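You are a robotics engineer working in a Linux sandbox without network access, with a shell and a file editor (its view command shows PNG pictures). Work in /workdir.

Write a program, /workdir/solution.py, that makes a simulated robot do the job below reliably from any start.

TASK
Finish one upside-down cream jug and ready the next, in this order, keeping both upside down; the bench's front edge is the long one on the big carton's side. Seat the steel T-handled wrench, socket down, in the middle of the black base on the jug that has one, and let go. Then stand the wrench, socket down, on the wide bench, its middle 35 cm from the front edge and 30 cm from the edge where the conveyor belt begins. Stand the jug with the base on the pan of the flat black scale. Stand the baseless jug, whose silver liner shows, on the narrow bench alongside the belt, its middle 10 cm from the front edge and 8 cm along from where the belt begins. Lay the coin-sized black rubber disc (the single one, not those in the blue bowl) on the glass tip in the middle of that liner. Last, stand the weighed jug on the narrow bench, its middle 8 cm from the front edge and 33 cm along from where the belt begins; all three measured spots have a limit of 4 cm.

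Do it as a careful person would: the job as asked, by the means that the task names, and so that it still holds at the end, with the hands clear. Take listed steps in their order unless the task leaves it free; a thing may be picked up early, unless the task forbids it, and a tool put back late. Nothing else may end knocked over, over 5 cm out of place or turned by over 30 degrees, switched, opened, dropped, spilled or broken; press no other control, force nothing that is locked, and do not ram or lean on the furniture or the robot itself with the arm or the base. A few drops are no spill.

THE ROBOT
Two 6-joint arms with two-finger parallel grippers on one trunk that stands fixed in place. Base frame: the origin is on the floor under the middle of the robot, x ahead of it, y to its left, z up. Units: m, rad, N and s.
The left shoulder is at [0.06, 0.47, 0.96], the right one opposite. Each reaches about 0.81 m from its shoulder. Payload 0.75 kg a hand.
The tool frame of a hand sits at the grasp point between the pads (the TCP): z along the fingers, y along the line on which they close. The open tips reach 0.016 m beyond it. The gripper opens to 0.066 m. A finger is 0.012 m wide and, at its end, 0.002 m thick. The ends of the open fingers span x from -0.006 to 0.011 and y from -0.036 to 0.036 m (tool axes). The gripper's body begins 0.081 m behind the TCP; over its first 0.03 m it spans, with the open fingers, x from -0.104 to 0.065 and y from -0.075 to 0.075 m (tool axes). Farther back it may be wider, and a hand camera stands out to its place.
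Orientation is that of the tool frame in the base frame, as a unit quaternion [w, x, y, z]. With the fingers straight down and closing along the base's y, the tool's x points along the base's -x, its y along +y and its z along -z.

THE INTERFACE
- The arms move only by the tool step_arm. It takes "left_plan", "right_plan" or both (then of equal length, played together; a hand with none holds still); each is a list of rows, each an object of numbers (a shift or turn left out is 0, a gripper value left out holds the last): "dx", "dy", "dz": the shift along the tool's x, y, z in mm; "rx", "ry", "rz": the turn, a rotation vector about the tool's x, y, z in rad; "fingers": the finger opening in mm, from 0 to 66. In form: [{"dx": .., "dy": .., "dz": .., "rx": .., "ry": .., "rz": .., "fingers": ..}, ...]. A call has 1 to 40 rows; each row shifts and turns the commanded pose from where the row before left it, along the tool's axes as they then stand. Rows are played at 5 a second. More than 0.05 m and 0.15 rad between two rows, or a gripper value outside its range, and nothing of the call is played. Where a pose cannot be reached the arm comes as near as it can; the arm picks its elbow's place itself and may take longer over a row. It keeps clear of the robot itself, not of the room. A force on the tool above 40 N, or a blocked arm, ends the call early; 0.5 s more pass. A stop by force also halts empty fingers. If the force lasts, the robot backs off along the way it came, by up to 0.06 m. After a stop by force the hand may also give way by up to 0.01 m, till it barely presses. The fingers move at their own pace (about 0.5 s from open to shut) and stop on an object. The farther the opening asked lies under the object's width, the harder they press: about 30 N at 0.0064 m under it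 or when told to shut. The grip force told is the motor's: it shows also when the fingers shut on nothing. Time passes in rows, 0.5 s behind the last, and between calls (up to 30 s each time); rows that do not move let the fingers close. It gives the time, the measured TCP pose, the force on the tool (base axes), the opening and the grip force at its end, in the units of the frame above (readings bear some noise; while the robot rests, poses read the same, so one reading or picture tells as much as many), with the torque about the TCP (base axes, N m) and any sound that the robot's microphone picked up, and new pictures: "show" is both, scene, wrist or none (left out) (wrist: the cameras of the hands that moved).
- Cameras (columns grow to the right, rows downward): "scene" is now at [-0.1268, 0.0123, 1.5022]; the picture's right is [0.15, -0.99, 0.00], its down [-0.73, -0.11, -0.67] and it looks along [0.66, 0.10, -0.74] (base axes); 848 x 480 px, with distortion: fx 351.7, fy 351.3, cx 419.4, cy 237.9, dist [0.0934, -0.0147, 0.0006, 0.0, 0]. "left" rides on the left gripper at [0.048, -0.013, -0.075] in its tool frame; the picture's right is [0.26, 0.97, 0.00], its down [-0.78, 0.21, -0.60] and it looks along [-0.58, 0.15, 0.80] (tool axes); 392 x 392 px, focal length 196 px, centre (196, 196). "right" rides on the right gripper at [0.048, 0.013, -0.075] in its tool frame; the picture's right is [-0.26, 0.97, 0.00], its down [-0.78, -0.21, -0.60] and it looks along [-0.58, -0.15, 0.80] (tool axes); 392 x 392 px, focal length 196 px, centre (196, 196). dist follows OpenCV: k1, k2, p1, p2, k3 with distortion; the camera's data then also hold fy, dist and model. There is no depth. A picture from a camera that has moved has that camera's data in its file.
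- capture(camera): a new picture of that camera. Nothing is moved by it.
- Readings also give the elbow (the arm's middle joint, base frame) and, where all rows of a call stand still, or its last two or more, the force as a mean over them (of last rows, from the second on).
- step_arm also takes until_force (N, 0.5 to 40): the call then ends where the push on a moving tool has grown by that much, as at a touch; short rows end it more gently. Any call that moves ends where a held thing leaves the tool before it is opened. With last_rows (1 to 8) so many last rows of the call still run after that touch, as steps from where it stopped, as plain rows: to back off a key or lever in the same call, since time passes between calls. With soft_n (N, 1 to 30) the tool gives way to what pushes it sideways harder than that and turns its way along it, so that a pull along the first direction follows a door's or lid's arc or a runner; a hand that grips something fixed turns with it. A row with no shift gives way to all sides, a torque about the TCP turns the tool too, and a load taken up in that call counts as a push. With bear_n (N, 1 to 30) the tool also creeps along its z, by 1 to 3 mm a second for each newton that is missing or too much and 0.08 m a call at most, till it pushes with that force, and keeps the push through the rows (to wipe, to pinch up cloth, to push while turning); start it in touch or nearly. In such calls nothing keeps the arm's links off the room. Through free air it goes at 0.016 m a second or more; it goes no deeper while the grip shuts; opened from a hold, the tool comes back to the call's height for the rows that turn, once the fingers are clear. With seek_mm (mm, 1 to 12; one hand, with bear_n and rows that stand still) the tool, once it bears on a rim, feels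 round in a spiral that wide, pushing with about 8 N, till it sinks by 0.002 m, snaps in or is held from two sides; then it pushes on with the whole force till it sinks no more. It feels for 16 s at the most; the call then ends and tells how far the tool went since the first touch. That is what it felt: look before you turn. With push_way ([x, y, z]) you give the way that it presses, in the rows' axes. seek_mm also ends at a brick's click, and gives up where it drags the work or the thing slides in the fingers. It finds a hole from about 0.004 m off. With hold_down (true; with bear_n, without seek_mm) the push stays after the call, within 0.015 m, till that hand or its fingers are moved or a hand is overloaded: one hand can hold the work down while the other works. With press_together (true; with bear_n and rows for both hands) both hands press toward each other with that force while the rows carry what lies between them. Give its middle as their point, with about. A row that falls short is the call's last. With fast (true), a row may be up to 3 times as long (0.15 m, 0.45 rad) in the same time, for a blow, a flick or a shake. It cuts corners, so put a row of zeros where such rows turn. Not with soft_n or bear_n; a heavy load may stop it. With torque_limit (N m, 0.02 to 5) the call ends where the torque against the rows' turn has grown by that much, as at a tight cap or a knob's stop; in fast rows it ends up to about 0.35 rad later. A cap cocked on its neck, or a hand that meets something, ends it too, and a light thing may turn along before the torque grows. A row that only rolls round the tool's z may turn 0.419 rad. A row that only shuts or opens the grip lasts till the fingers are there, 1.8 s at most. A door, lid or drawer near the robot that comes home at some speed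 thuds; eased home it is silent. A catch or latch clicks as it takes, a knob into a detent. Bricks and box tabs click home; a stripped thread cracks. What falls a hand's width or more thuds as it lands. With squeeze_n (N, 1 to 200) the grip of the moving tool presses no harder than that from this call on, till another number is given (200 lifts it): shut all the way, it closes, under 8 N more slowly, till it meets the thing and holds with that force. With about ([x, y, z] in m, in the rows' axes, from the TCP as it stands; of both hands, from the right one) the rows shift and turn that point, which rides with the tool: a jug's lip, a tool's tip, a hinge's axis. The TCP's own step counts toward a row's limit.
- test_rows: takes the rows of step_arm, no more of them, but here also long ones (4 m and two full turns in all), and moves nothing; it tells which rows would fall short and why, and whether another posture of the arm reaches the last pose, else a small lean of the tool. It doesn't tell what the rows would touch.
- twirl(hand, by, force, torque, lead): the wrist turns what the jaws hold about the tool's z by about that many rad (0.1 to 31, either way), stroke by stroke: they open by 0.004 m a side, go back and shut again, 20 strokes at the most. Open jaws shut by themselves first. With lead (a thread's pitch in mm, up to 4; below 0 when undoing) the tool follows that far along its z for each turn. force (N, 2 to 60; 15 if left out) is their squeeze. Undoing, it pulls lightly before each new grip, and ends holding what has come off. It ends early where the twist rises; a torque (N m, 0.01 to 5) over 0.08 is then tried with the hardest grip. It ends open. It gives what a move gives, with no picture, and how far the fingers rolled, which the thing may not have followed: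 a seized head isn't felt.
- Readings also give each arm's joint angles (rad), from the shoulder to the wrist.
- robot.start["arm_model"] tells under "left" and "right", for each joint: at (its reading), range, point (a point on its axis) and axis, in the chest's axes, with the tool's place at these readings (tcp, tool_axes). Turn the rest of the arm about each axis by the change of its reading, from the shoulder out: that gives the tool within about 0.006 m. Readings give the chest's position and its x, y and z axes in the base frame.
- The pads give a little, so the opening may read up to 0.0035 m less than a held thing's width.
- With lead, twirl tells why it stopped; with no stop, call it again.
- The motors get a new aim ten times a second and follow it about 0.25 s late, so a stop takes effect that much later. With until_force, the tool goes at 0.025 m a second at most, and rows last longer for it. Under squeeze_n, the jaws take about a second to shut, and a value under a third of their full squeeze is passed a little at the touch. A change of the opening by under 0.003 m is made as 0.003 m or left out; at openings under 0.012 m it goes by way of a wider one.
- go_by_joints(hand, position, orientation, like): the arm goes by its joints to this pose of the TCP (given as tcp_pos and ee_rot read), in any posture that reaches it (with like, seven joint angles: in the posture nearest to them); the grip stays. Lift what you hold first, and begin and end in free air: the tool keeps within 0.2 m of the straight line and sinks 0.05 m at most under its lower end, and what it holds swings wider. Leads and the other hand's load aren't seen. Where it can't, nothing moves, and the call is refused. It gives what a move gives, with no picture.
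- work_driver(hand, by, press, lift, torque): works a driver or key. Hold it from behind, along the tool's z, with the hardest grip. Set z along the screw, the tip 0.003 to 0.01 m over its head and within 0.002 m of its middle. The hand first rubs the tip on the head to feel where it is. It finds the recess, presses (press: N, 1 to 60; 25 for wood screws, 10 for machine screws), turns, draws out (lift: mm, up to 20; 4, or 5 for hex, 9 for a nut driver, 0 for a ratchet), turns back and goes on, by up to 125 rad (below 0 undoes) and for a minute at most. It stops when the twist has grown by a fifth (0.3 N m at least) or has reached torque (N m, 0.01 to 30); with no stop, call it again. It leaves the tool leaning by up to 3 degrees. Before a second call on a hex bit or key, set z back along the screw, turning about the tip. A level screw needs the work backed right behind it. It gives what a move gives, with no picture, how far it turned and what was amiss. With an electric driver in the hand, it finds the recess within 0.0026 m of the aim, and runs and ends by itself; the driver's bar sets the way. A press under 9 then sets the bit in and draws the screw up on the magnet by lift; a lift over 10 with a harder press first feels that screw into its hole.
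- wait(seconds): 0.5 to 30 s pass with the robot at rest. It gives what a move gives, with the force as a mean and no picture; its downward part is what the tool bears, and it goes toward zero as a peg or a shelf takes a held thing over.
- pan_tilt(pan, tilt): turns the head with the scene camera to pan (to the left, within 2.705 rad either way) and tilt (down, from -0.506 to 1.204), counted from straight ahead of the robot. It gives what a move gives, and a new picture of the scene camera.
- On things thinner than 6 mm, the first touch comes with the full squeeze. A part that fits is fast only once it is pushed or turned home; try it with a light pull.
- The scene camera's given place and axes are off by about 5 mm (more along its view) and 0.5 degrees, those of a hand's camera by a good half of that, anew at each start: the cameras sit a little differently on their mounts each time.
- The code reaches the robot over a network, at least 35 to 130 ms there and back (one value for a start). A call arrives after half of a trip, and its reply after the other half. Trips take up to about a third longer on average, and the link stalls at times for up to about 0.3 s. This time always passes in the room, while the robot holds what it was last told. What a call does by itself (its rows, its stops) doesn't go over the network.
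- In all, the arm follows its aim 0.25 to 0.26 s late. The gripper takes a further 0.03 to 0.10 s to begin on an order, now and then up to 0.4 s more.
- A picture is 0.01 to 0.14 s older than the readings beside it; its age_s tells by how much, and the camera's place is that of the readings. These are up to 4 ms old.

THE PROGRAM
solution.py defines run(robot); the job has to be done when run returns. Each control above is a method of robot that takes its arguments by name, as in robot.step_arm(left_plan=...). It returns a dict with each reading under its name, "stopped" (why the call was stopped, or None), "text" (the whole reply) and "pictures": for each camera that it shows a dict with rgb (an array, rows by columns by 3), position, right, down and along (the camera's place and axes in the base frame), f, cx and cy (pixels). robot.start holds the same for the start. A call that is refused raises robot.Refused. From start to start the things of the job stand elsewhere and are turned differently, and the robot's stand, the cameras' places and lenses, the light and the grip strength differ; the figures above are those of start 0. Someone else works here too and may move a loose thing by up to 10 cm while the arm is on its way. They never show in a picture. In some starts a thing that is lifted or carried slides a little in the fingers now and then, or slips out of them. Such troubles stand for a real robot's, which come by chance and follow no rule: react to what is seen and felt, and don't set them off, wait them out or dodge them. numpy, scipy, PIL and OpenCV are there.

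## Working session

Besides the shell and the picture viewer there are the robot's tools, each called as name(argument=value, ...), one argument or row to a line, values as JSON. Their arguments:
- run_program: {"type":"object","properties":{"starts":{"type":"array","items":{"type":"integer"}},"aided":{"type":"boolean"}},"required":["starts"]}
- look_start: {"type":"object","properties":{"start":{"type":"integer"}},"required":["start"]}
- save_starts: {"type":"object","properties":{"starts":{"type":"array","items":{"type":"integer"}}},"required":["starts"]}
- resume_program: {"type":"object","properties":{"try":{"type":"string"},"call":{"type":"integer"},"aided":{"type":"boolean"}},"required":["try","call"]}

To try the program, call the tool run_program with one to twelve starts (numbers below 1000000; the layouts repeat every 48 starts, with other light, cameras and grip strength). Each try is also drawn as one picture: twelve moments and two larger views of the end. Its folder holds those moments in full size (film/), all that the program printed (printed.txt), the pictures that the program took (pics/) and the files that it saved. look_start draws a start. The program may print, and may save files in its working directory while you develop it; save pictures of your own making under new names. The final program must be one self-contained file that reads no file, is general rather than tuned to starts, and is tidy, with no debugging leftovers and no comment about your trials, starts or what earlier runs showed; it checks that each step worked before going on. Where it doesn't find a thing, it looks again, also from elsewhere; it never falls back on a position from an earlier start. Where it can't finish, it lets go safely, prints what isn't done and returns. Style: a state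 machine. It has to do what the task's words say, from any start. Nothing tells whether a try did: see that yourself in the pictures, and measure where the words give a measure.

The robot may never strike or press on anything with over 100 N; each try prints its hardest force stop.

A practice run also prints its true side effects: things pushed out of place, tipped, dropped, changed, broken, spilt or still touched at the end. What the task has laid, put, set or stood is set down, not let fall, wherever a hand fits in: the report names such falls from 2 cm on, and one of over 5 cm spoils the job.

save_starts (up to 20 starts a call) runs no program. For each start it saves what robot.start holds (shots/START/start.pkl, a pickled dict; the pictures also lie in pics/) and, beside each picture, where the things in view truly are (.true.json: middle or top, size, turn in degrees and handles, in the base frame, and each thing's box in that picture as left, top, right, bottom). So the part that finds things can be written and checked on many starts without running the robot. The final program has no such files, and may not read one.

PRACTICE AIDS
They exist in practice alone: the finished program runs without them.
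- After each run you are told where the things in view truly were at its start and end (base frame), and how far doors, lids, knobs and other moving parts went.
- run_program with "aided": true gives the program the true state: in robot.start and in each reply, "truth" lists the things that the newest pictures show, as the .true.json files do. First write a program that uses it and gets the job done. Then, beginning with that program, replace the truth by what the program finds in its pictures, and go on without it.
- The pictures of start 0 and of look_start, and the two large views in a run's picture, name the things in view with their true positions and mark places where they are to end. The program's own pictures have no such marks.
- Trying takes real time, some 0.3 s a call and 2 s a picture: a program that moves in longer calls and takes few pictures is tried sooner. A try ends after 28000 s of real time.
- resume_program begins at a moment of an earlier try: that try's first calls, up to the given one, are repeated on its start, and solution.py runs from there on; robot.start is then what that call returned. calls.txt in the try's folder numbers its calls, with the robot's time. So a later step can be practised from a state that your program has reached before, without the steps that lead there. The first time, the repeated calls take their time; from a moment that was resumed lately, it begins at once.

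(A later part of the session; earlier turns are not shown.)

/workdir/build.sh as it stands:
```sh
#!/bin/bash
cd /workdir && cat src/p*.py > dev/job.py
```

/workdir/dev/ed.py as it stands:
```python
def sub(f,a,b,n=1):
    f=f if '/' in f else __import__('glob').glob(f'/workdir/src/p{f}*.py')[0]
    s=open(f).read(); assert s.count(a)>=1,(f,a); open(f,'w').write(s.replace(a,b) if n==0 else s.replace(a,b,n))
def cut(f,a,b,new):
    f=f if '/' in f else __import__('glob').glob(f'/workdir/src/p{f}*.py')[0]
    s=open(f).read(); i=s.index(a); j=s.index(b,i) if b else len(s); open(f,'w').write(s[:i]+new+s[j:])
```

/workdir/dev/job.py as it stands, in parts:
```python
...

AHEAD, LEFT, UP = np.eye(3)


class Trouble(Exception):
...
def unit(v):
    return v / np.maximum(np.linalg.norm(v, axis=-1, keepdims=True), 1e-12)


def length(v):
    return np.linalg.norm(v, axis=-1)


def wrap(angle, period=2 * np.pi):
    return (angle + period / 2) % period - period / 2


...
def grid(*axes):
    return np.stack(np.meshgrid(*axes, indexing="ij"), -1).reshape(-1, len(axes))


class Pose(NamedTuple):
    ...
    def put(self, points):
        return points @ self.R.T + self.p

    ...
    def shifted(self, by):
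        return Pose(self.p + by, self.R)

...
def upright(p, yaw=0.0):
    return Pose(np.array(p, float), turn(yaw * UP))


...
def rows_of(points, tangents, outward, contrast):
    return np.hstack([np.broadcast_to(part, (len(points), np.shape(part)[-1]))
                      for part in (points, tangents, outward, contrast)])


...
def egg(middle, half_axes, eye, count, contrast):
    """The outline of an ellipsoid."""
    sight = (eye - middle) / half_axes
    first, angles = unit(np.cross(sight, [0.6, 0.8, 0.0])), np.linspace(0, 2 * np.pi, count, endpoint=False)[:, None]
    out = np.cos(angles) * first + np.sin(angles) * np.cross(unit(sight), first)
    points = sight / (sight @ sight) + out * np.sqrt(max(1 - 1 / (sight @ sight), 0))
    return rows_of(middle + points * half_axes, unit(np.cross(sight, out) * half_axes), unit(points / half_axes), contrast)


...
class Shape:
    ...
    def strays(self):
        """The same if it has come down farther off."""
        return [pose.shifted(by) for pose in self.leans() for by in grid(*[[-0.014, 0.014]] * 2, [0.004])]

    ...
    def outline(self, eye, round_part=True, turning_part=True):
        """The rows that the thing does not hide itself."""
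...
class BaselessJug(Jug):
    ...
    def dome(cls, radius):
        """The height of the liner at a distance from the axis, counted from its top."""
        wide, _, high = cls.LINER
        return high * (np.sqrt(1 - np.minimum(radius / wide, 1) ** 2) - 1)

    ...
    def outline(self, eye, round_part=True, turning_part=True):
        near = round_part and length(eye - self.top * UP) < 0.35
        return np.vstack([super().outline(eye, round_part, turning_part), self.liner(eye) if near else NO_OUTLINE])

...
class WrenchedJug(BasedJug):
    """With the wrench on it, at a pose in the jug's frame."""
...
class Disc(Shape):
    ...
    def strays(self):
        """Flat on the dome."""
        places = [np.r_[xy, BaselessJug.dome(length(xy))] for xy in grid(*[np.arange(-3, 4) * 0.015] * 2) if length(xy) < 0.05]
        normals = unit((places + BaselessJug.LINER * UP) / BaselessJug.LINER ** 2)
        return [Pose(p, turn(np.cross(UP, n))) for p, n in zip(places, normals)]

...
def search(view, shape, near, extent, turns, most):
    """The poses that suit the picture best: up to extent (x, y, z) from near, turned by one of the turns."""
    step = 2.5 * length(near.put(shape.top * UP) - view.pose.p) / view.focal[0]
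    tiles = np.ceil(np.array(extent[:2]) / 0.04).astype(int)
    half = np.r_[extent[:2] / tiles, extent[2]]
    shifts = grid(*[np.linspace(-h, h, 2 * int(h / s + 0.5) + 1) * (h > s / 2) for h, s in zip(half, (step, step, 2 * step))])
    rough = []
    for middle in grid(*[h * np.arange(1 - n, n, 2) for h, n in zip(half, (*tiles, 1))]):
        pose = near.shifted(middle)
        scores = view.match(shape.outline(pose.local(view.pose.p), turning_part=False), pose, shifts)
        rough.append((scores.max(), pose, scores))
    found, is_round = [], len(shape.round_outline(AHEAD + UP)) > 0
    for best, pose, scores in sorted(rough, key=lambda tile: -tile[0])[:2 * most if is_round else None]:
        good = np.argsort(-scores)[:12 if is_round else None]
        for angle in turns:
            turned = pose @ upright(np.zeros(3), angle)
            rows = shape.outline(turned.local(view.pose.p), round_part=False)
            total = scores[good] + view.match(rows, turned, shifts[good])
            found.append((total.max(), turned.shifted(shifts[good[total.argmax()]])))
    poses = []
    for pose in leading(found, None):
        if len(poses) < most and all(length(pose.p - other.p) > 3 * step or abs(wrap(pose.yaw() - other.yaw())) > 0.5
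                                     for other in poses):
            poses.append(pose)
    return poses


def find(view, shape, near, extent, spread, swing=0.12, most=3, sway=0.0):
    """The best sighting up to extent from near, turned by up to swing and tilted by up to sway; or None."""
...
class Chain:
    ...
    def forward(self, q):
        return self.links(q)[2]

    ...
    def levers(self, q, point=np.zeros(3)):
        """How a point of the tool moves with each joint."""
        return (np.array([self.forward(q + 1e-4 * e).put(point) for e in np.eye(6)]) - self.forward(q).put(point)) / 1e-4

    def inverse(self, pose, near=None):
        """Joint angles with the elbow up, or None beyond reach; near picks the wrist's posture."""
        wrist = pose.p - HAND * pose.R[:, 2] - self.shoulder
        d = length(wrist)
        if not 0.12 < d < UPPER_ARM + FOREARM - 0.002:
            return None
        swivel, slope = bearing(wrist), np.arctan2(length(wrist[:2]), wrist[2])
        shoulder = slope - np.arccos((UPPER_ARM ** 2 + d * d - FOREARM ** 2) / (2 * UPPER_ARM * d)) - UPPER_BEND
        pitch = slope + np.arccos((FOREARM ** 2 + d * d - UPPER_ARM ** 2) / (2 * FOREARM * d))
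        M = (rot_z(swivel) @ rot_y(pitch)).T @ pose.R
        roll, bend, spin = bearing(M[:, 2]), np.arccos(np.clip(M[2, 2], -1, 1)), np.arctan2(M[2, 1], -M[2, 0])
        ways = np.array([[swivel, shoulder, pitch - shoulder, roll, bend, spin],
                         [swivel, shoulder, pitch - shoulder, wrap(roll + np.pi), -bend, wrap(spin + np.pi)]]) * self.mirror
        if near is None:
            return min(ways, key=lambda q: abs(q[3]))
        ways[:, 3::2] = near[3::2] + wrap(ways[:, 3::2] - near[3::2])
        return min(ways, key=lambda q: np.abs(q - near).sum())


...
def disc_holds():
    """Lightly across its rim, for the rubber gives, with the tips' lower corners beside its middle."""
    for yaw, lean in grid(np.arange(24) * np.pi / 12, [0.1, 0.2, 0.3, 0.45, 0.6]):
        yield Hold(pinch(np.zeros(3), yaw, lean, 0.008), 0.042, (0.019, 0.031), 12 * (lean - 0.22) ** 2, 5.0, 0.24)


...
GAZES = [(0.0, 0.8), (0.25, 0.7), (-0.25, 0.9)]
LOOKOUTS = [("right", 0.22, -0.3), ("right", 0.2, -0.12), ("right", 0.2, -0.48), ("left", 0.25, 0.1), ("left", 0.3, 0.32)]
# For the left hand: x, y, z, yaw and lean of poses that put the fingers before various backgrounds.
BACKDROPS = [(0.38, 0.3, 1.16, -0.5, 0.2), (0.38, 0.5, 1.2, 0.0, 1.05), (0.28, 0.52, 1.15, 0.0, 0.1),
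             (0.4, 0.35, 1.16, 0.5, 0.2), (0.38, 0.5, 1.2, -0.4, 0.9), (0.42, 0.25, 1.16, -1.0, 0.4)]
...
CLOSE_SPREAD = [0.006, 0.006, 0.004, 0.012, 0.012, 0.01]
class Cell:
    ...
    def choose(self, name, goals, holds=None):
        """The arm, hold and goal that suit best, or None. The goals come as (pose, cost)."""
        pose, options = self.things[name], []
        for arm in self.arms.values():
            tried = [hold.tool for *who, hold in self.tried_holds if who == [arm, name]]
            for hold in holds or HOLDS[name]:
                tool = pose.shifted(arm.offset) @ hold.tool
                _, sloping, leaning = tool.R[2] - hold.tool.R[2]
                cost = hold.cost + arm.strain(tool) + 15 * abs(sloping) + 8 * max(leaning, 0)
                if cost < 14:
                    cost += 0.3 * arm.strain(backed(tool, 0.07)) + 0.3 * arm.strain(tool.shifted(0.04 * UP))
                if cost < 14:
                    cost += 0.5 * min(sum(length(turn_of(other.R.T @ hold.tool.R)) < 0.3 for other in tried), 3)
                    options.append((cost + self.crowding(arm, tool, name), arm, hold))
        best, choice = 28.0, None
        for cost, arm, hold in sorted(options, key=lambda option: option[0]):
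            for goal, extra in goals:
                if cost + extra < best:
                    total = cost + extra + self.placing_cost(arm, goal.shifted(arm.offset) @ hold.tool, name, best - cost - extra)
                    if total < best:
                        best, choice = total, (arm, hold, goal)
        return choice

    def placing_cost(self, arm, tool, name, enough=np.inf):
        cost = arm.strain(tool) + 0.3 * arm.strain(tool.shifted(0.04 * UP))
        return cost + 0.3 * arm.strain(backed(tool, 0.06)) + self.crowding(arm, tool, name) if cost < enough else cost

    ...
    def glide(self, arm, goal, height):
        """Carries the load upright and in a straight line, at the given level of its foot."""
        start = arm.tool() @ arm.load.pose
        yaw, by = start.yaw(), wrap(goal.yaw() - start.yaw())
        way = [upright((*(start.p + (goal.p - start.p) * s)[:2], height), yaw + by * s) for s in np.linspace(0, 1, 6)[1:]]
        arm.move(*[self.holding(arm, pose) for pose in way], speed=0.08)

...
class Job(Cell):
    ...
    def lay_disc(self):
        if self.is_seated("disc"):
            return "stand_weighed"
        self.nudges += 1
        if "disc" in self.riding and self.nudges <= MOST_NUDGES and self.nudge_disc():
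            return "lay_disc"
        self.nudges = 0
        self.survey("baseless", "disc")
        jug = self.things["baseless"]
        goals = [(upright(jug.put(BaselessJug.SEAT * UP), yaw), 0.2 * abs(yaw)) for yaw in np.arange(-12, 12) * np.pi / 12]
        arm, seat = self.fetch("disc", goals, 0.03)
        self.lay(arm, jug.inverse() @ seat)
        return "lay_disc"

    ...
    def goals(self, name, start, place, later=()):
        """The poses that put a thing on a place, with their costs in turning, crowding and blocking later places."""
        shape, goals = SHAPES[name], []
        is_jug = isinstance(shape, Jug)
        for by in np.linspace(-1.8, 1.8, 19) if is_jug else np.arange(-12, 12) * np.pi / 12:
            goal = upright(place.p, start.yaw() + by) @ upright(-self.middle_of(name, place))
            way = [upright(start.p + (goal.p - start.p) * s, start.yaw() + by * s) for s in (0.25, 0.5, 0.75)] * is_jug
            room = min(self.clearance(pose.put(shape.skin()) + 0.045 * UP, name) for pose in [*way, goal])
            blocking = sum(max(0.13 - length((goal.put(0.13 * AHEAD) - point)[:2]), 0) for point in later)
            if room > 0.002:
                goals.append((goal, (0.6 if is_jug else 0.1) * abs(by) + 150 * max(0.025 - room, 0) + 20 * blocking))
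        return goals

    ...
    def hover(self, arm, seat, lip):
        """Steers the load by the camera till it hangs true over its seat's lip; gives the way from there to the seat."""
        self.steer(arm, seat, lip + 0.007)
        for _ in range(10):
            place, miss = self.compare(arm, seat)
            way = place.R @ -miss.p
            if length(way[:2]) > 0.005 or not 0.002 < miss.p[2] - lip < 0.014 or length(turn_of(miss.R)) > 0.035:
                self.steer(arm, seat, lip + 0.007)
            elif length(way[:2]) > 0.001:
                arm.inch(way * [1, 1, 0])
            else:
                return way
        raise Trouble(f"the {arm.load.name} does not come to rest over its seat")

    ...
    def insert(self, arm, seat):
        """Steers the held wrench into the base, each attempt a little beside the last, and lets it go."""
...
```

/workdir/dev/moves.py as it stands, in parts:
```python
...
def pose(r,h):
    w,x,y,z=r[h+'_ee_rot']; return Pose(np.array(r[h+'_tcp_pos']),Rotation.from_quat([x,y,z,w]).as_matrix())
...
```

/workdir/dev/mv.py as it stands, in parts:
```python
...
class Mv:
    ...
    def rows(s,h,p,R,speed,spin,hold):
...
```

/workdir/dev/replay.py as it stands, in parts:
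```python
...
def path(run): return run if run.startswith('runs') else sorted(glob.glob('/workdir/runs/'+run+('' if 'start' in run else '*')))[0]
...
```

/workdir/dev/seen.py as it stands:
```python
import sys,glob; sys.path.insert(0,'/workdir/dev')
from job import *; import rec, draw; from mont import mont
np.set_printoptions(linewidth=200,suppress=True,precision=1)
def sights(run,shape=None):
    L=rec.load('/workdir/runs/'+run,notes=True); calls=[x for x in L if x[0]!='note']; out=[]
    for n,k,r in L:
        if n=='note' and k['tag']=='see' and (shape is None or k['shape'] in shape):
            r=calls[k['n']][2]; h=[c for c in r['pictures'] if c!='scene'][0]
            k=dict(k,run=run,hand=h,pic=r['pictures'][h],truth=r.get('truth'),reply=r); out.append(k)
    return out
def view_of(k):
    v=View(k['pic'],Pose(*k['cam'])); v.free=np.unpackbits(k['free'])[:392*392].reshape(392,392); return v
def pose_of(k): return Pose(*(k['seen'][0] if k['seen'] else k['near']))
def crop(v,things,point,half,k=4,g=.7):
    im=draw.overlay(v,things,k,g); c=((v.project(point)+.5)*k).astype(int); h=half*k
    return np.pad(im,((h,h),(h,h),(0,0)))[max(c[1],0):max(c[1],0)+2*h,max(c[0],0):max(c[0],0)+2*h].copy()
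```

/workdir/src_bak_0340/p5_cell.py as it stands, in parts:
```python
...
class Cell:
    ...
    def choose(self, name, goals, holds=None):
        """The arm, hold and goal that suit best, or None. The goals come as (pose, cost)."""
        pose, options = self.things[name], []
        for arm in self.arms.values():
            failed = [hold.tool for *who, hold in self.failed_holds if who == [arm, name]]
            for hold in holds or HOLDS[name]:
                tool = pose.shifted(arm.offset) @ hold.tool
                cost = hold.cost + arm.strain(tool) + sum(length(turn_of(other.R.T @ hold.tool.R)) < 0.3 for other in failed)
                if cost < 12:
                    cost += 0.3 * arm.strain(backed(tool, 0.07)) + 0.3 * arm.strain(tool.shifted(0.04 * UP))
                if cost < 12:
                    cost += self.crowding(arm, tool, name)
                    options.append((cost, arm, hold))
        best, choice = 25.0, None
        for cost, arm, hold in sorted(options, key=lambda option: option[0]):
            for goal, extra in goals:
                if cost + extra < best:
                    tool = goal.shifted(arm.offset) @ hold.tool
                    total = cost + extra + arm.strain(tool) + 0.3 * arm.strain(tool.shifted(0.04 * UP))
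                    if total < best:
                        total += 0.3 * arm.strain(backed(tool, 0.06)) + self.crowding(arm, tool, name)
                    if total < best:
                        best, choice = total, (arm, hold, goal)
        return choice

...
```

```bash
cd /workdir && sed -n '/^class BaselessJug/,$p' src/p1*.py
```

```text
class BaselessJug(Jug):
    SEAT, LIP = 0.223, 0.007   # the height of the liner's dome, and of the glass tip over it
    LINER = np.array([0.0633, 0.0633, 0.0445])

    def round_outline(self, eye):
        bore = circle(self.BORE - self.flare(eye), self.top, self.dense(40, eye), DARK)
        return np.vstack([super().round_outline(eye), bore])

    @classmethod
    def dome(cls, radius):
        """The height of the liner at a distance from the axis, counted from its top."""
        wide, _, high = cls.LINER
        return high * (np.sqrt(1 - np.minimum(radius / wide, 1) ** 2) - 1)

    def liner(self, eye):
        """The dome's outline, as far as it shows through the opening."""
        rows = egg((self.SEAT - self.LINER[2]) * UP, self.LINER, eye, self.dense(36, eye), ANY)
        opening = rows[:, :3] + (eye - rows[:, :3]) * (self.top - rows[:, 2:3]) / (eye[2] - rows[:, 2:3])
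        return rows[(length(opening[:, :2]) < self.BORE - 0.004) & (rows[:, 2] > 0.185)]

    def outline(self, eye, round_part=True, turning_part=True):
        near = round_part and length(eye - self.top * UP) < 0.35
        return np.vstack([super().outline(eye, round_part, turning_part), self.liner(eye) if near else NO_OUTLINE])

    def has_colour(self, view, pose):
        return self.darkness(view, pose) < 0.9


class Wrench(Shape):
    """Socket down, with its rod along x."""

    top = 0.06
    symmetry = np.pi
    held_share, swings = 0.5, np.linspace(-0.9, 0.9, 23)
    leanings = [0.07, 0.16, 0.27]    # beside its seat
    OUTER, INNER, RIM_HEIGHT = 0.035, 0.0323, 0.0604
    ROD_HEIGHT, ROD_HALF, ROD_RADIUS, TAPE_RADIUS = 0.0663, 0.11, 0.0048, 0.0061

    def round_outline(self, eye):
        count, z = self.dense(40, eye), np.linspace(0.006, 0.05, self.dense(8, eye))
        return np.vstack([circle(self.OUTER + self.flare(eye), self.RIM_HEIGHT, count, BRIGHT),
                          circle(self.INNER - self.flare(eye), self.RIM_HEIGHT, count, DARK),
                          flanks(z, np.full(len(z), self.OUTER), eye, ANY), circle(self.OUTER, 0.0, count, ANY)])

    def rod(self, count):
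        return np.linspace(-1, 1, count)[:, None] * (self.ROD_HALF - 0.004) * AHEAD + self.ROD_HEIGHT * UP

    def turning_outline(self, eye):
        rod = self.rod(self.dense(36, eye))
        radius = np.where(np.abs(rod[:, :1]) < 0.024, self.TAPE_RADIUS, self.ROD_RADIUS)
        return tube(rod, radius, radius, eye, ANY)

    def hulls(self, eye):
        rod = self.rod(23)[:, None] + np.roll(circle(self.ROD_RADIUS, 0.0, 8, ANY)[:, :3], 1, 1)
        return [self.round_outline(eye)[:, :3], rod.reshape(-1, 3)]

    def gap(self, points):
        on_rod = np.clip(points[..., :1], -self.ROD_HALF, self.ROD_HALF) * AHEAD + self.ROD_HEIGHT * UP
        return np.minimum(cylinder_gap(points, self.OUTER, 0.0, self.top), length(points - on_rod) - self.ROD_RADIUS)

    def skin(self):
        return np.vstack([self.rod(11)] + [circle(self.OUTER, z, 12, ANY)[:, :3] for z in (0.0, self.top)])


class WrenchedJug(BasedJug):
    """With the wrench on it, at a pose in the jug's frame."""

    def __init__(self, pose):
        self.wrench, self.pose = Wrench(), pose

    def on_top(self, rows):
        return rows_of(self.pose.put(rows[:, :3]), rows[:, 3:6] @ self.pose.R.T, rows[:, 6:9] @ self.pose.R.T, rows[:, 9:])

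    def round_outline(self, eye):
        return np.vstack([super().round_outline(eye), self.on_top(self.wrench.round_outline(self.pose.local(eye)))])

    def turning_outline(self, eye):
        return np.vstack([super().turning_outline(eye), self.on_top(self.wrench.turning_outline(self.pose.local(eye)))])

    def gap(self, points):
        return np.minimum(super().gap(points), self.wrench.gap(self.pose.local(points)))

    def has_colour(self, view, pose):
        return True


class Disc(Shape):
    top = 0.002
    symmetry = 0.0
    least_share, least_count = 0.7, 12
    swings, slide = np.linspace(-0.6, 0.6, 11), 0.004
    leanings = [0.45]          # beside its seat
    RADIUS, EDGE, KNOB, HEIGHT = 0.0145, 0.0012, 0.0059, 0.0073

    def __init__(self, squash=np.eye(3), near_rim=ANY):
        self.squash, self.near_rim = squash, near_rim

    def in_seat(self):
        """On the liner, its darker mirror image borders on the near rim."""
        return Disc(self.squash, np.negative(DARK))

    def strays(self):
        """Flat on the dome."""
        places = [np.r_[xy, BaselessJug.dome(length(xy))] for xy in grid(*[np.arange(-3, 4) * 0.015] * 2) if length(xy) < 0.05]
        normals = unit((places + BaselessJug.LINER * UP) / BaselessJug.LINER ** 2)
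        return [Pose(p, turn(np.cross(UP, n))) for p, n in zip(places, normals)]

    def rested(self, pose, eye):
        slides = np.outer(np.linspace(-0.007, 0.007, 57), unit(pose.p - eye))
        rim = pose.put(self.skin()) + slides[:, None]
        gaps = rim[..., 2] - BaselessJug.dome(length(rim[..., :2]))
        return pose.shifted(slides[np.abs(gaps.min(1) - self.EDGE).argmin()])

    def gripped(self, width, across):
        return Disc(np.eye(3) - max(1 - (width + 0.0005) / (2 * self.RADIUS), 0) * np.outer(across, across))

    def round_outline(self, eye):
        rim = circle(self.RADIUS - self.flare(eye), 0.0, self.dense(32, eye), DARK)
        facing, close = rim[:, 6:9] @ unit(eye * [1, 1, 0]), length(eye) < 0.21
        rim[facing < 0, 2] = self.EDGE
        rim[(facing < -0.3) & close, 9:] = ANY
        rim[(facing > 0.4) & close, 9:] = self.near_rim
        knob = circle(self.KNOB, self.HEIGHT, 24, np.negative(DARK))
        behind = eye + (knob[:, :3] - eye) * (eye[2] - self.EDGE) / max(eye[2] - self.HEIGHT, 1e-3)
        near, free = knob[:, 6:9] @ eye > 0, length(behind[:, :2]) > self.RADIUS
        knob[~near, 9:] = DARK
        rows = np.vstack([rim, knob[(near | free) & close]])
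        rows[:, :3], rows[:, 3:6] = rows[:, :3] @ self.squash, rows[:, 3:6] @ self.squash
        return rows

    def gap(self, points):
        return cylinder_gap(points @ np.linalg.inv(self.squash), self.KNOB + 0.0008, 0.0, self.HEIGHT)

    def room(self, points):
        return np.ones(points.shape[:-1])

    def skin(self):
        return circle(self.RADIUS, 0.0, 16, ANY)[:, :3]

    def has_colour(self, view, pose):
        """Black and not green, with brighter things all round it."""
        own = view.colour(pose.put(np.vstack([circle(r, self.top, 16, ANY)[:, :3] for r in (0.005, 0.01)])))
        around = view.colours(pose.put(np.vstack([circle(r, 0.0, 24, ANY)[:, :3] for r in (0.021, 0.03)])))
        return len(around) > 15 and np.mean(around[:, 1] > own[1] + 0.3) > 0.75 and own[1] - own[0] < 0.25


class Stack(Shape):
    """The tall pile of spare bases, which the hands must keep off."""

    top = 0.19
    symmetry = 0.0
    RADIUS = 0.072

    def round_outline(self, eye):
        rim = circle(self.RADIUS, self.top, 40, DARK)
        return np.vstack([flanks(np.linspace(0.01, 0.18, 20), np.full(20, self.RADIUS), eye, DARK),
                          rim[rim[:, 6:9] @ eye < self.RADIUS], circle(self.RADIUS, 0.0, 40, DARK)])

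    def gap(self, points):
        return cylinder_gap(points, self.RADIUS, 0.0, self.top)


class Scale(Shape):
    """Its display lies toward -y."""

    top = 0.018
    middle = np.array([0.0, 0.018, 0.0])
    HALF = np.array([0.085, 0.11])
    DISPLAY = np.array([0.016, -0.087, 0.019, 0.0135])

    def turning_outline(self, eye):
        return np.vstack([rectangle(self.top * UP, *self.HALF, 0.015, 20, ON_GREEN),
                          rectangle(np.r_[self.DISPLAY[:2], self.top], *self.DISPLAY[2:], 0.003, 4, BRIGHT)])

    def room(self, points):
        return np.max(np.abs(points) - [*self.HALF, self.top], -1)


class Bench(Shape):
    """The origin is where the front edge meets the line at which the belt begins; x points inward."""

    least_share = 0.4
    WHITE, GREY = (1.0, -0.3, 0.0), (-0.9, 1.0, 0.0)

    def turning_outline(self, eye):
        return np.vstack([segment((0.012, -0.5, 0), (0.012, 0.5, 0), -AHEAD, 50, self.WHITE),
                          segment((0.0, -0.5, 0), (0.0, 0.5, 0), -AHEAD, 25, BRIGHT),
                          segment((0.42, 0.0, 0), (0.9, 0.0, 0), LEFT, 35, self.GREY),
                          segment((0.42, -0.016, 0), (0.9, -0.016, 0), -LEFT, 35, self.GREY),
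                          segment((0.346, -0.2, 0), (0.346, -0.01, 0), -AHEAD, 12, BRIGHT),
                          segment((0.391, -0.2, 0), (0.391, -0.025, 0), AHEAD, 12, BRIGHT)])


class Fingers(Shape):
    """In the tool's frame. The y of a point on a finger is counted from its pad."""

    EDGES = np.array([[[0.0, -0.2, 18.1], [-20.7, 5.5, -37.5]],
                      [[7.9, 0.8, 17.9], [12.2, 10.4, -3.5]],
                      [[5.8, 0.2, 15.6], [2.2, 0.1, 15.4]]]) / 1000
    BLADE = np.array([[8, -0.5, 16], [0, -0.5, 16], [8, 2.5, 16], [0, 2.5, 16], [15.5, 17, -18], [13, 2, -18],
                      [-25, 6, -48], [-25, 30, -48], [15, 25, -40], [15, 4, -40]]) / 1000
    KNUCKLE = np.array([[x, y, z] for x, z in ((-22, -50), (-22, -70), (20, -32), (27, -42), (27, -70))
                        for y in (4, 60)]) / 1000

    def __init__(self, opening):
        self.opening = opening

    def both(self, points):
        return [(points + self.opening / 2 * LEFT) * [1, side, 1] for side in (1, -1)]

    def turning_outline(self, eye):
        return np.vstack([segment(*edge, out, count, DARK) for edges, side in zip(self.both(self.EDGES), (1, -1))
                          for edge, out, count in zip(edges, (-side * LEFT, side * LEFT + UP, UP), (30, 16, 6))])

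    def hulls(self, eye):
        return self.both(self.BLADE) + self.both(self.KNUCKLE)
```

```bash
cd /workdir && PYTHONPATH=dev python3 - <<'E'
from ed import *
sub('1','''    return rows_of(middle + points * half_axes, unit(np.cross(sight, out) * half_axes), unit(points / half_axes), contrast)
''','''    tangents = unit(np.cross(sight, out) * half_axes)
    return rows_of(middle + points * half_axes, tangents, unit(points / half_axes), contrast)
''')
sub('1','''        return rows_of(self.pose.put(rows[:, :3]), rows[:, 3:6] @ self.pose.R.T, rows[:, 6:9] @ self.pose.R.T, rows[:, 9:])
''','''        points, tangents, outward, contrast = np.hsplit(rows, 4)
        return rows_of(self.pose.put(points), tangents @ self.pose.R.T, outward @ self.pose.R.T, contrast)
''')
sub('1','''        places = [np.r_[xy, BaselessJug.dome(length(xy))] for xy in grid(*[np.arange(-3, 4) * 0.015] * 2) if length(xy) < 0.05]
''','''        steps = np.arange(-3, 4) * 0.015
        places = [np.r_[xy, BaselessJug.dome(length(xy))] for xy in grid(steps, steps) if length(xy) < 0.05]
''')
sub('2','''    shifts = grid(*[np.linspace(-h, h, 2 * int(h / s + 0.5) + 1) * (h > s / 2) for h, s in zip(half, (step, step, 2 * step))])
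''','''    counts = (half / [step, step, 2 * step] + 0.5).astype(int)
    shifts = grid(*[np.arange(-n, n + 1) * h / max(n, 1) for h, n in zip(half, counts)])
''')
sub('3','''        return (np.array([self.forward(q + 1e-4 * e).put(point) for e in np.eye(6)]) - self.forward(q).put(point)) / 1e-4
''','''        moved = np.array([self.forward(q + 1e-4 * e).put(point) for e in np.eye(6)])
        return (moved - self.forward(q).put(point)) / 1e-4
''')
sub('3','''        ways = np.array([[swivel, shoulder, pitch - shoulder, roll, bend, spin],
                         [swivel, shoulder, pitch - shoulder, wrap(roll + np.pi), -bend, wrap(spin + np.pi)]]) * self.mirror
''','''        arm = [swivel, shoulder, pitch - shoulder]
        ways = np.array([[*arm, roll, bend, spin], [*arm, wrap(roll + np.pi), -bend, wrap(spin + np.pi)]]) * self.mirror
''')
sub('5','''LOOKOUTS = [("right", 0.22, -0.3), ("right", 0.2, -0.12), ("right", 0.2, -0.48), ("left", 0.25, 0.1), ("left", 0.3, 0.32)]
''','''LOOKOUTS = [("right", 0.22, -0.3), ("right", 0.2, -0.12), ("right", 0.2, -0.48),
            ("left", 0.25, 0.1), ("left", 0.3, 0.32)]
''')
sub('5','''                    total = cost + extra + self.placing_cost(arm, goal.shifted(arm.offset) @ hold.tool, name, best - cost - extra)
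''','''                    tool = goal.shifted(arm.offset) @ hold.tool
                    total = cost + extra + self.placing_cost(arm, tool, name, best - cost - extra)
''')
sub('5','''        way = [upright((*(start.p + (goal.p - start.p) * s)[:2], height), yaw + by * s) for s in np.linspace(0, 1, 6)[1:]]
''','''        way = [upright((*(start.p + (goal.p - start.p) * s)[:2], height), yaw + by * s) for s in np.arange(1, 6) / 5]
''')
sub('6','''        goals = [(upright(jug.put(BaselessJug.SEAT * UP), yaw), 0.2 * abs(yaw)) for yaw in np.arange(-12, 12) * np.pi / 12]
''','''        goals = [(upright(jug.put(BaselessJug.SEAT * UP), yaw), 0.2 * abs(yaw)) for yaw in ALL_ROUND]
''')
sub('6','''for by in np.linspace(-1.8, 1.8, 19) if is_jug else np.arange(-12, 12) * np.pi / 12:''','''for by in np.linspace(-1.8, 1.8, 19) if is_jug else ALL_ROUND:''')
sub('4','''grid(np.arange(24) * np.pi / 12, [0.1''','''grid(ALL_ROUND, [0.1''')
sub('0','''AHEAD, LEFT, UP = np.eye(3)
''','''AHEAD, LEFT, UP = np.eye(3)
ALL_ROUND = np.arange(-12, 12) * np.pi / 12
''')
sub('6','''        """Steers the load by the camera till it hangs true over its seat's lip; gives the way from there to the seat."""''',
'''        """Steers the load by the camera till it hangs true over its seat's lip; gives the way on to the seat."""''')
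E
./build.sh; awk 'length>120{print FILENAME": "FNR": "length}' src/*.py; cat dev/replay.py; cat > /tmp/chk.py <<'E'
import sys; sys.path.insert(0,'/workdir/dev')
from job import *
import importlib.util
sp=importlib.util.spec_from_file_location('old','/workdir/runs/038_start20/job.py'); old=importlib.util.module_from_spec(sp); sp.loader.exec_module(old)
from seen import *
for k in sights('038_start21')[::4]:
    v=view_of(k); name=k['shape']
    if k['how']!='find' or name=='WrenchedJug': continue
    a=find(v,globals()[name](),Pose(*k['near']),(.012,.012,.01),CLOSE_SPREAD); b=old.find(v,getattr(old,name)(),Pose(*k['near']),(.012,.012,.01),CLOSE_SPREAD)
    print(name,a and b and np.abs(a.pose.p-b.pose.p).max())
P=upright((0,0,.244),.3); e=np.array([.1,.1,.5]); print(np.abs(WrenchedJug(P).outline(e)-old.WrenchedJug(P).outline(e)).max(), len(Disc().strays()),len(old.Disc().strays()))
E
./py /tmp/chk.py
```

```text
import sys,glob,os,importlib.util; sys.path.insert(0,'/workdir/dev')
import rec, numpy as np
np.set_printoptions(linewidth=200,suppress=True,precision=3)
class End(BaseException): pass
class Fake:
    class Refused(Exception): pass
    def __init__(s,L,stop): s.L=L; s.n=0; s.start=L[0][2]; s.stop=stop
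    def __getattr__(s,name):
        def call(**kw):
            if s.n>=min(s.stop,len(s.L)-1): raise End
            if name=='go_by_joints' and (s.L[s.n+1][0]!=name or np.abs(np.subtract(kw['position'],s.L[s.n+1][1]['position'])).max()>1e-6): raise s.Refused('replayed')
            s.n+=1; assert s.L[s.n][0]==name,(s.n,name,s.L[s.n][0]); return s.L[s.n][2]
        return call
def path(run): return run if run.startswith('runs') else sorted(glob.glob('/workdir/runs/'+run+('' if 'start' in run else '*')))[0]
def module(run,own=True):
    f=path(run)+'/job.py' if own else '/workdir/dev/job.py'
    sp=importlib.util.spec_from_file_location('jobm',f); m=importlib.util.module_from_spec(sp); sp.loader.exec_module(m); return m
def replay(run,stop,m=None,hook=None):
    m=m or module(run); L=rec.load(path(run)); F=Fake(L,stop); J=m.Job(F)
    if hook: hook(m,J,F)
    try: J.run()
    except End: pass
    return m,J,F
Wrench 0.0
BasedJug 0.0
BasedJug 0.0
BasedJug 0.0
Scale None
Disc 0.0
Disc 0.0
BaselessJug 0.0
BaselessJug 0.0
BasedJug 0.0
0.0 37 37
```

```bash
cd /workdir && grep -n 'Scale' runs/038_start21/out.txt | cut -c1-170; grep -c 'H Scale' runs/03[2-8]*/out.txt | grep -v ':0'; cmp solution.py dev/stub.py && echo stub
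```

```text
81:  #107 find S Scale NONE near [549.6  47.4 720. ] 
83:  #108 find S Scale NONE near [549.6  47.4 720. ] 
85:  #109 find S Scale 0.46/44 [337.4 311.4 722.1] yaw 90.0 tilt [ 0. -0.] d [-212.1  264.     2.1]
86:  #111 find H Scale 0.77/72 [ 559.2 -211.4  714. ] yaw 0.5 tilt [-3.3 -2.1] d [23.4 48.7 -4.8]
104:  #141 find S Scale 0.92/68 [ 554.6 -202.1  718.7] yaw 0.5 tilt [ 0. -0.] d [ 14.4 -19.1  -1.3]
runs/032_start10/out.txt:1
runs/032_start5/out.txt:1
runs/034_start10/out.txt:1
runs/034_start12/out.txt:1
runs/034_start6/out.txt:1
runs/035_start13/out.txt:1
runs/035_start18/out.txt:1
runs/035_start3/out.txt:1
runs/035_start7/out.txt:1
runs/036_start11/out.txt:1
runs/036_start14/out.txt:1
runs/036_start16/out.txt:1
runs/036_start17/out.txt:1
runs/036_start19/out.txt:1
runs/036_start8/out.txt:1
runs/038_start20/out.txt:1
runs/038_start21/out.txt:1
runs/038_start22/out.txt:1
runs/038_start24/out.txt:1
runs/038_start25/out.txt:1
runs/038_start27/out.txt:1
runs/038_start29/out.txt:1
stub
```

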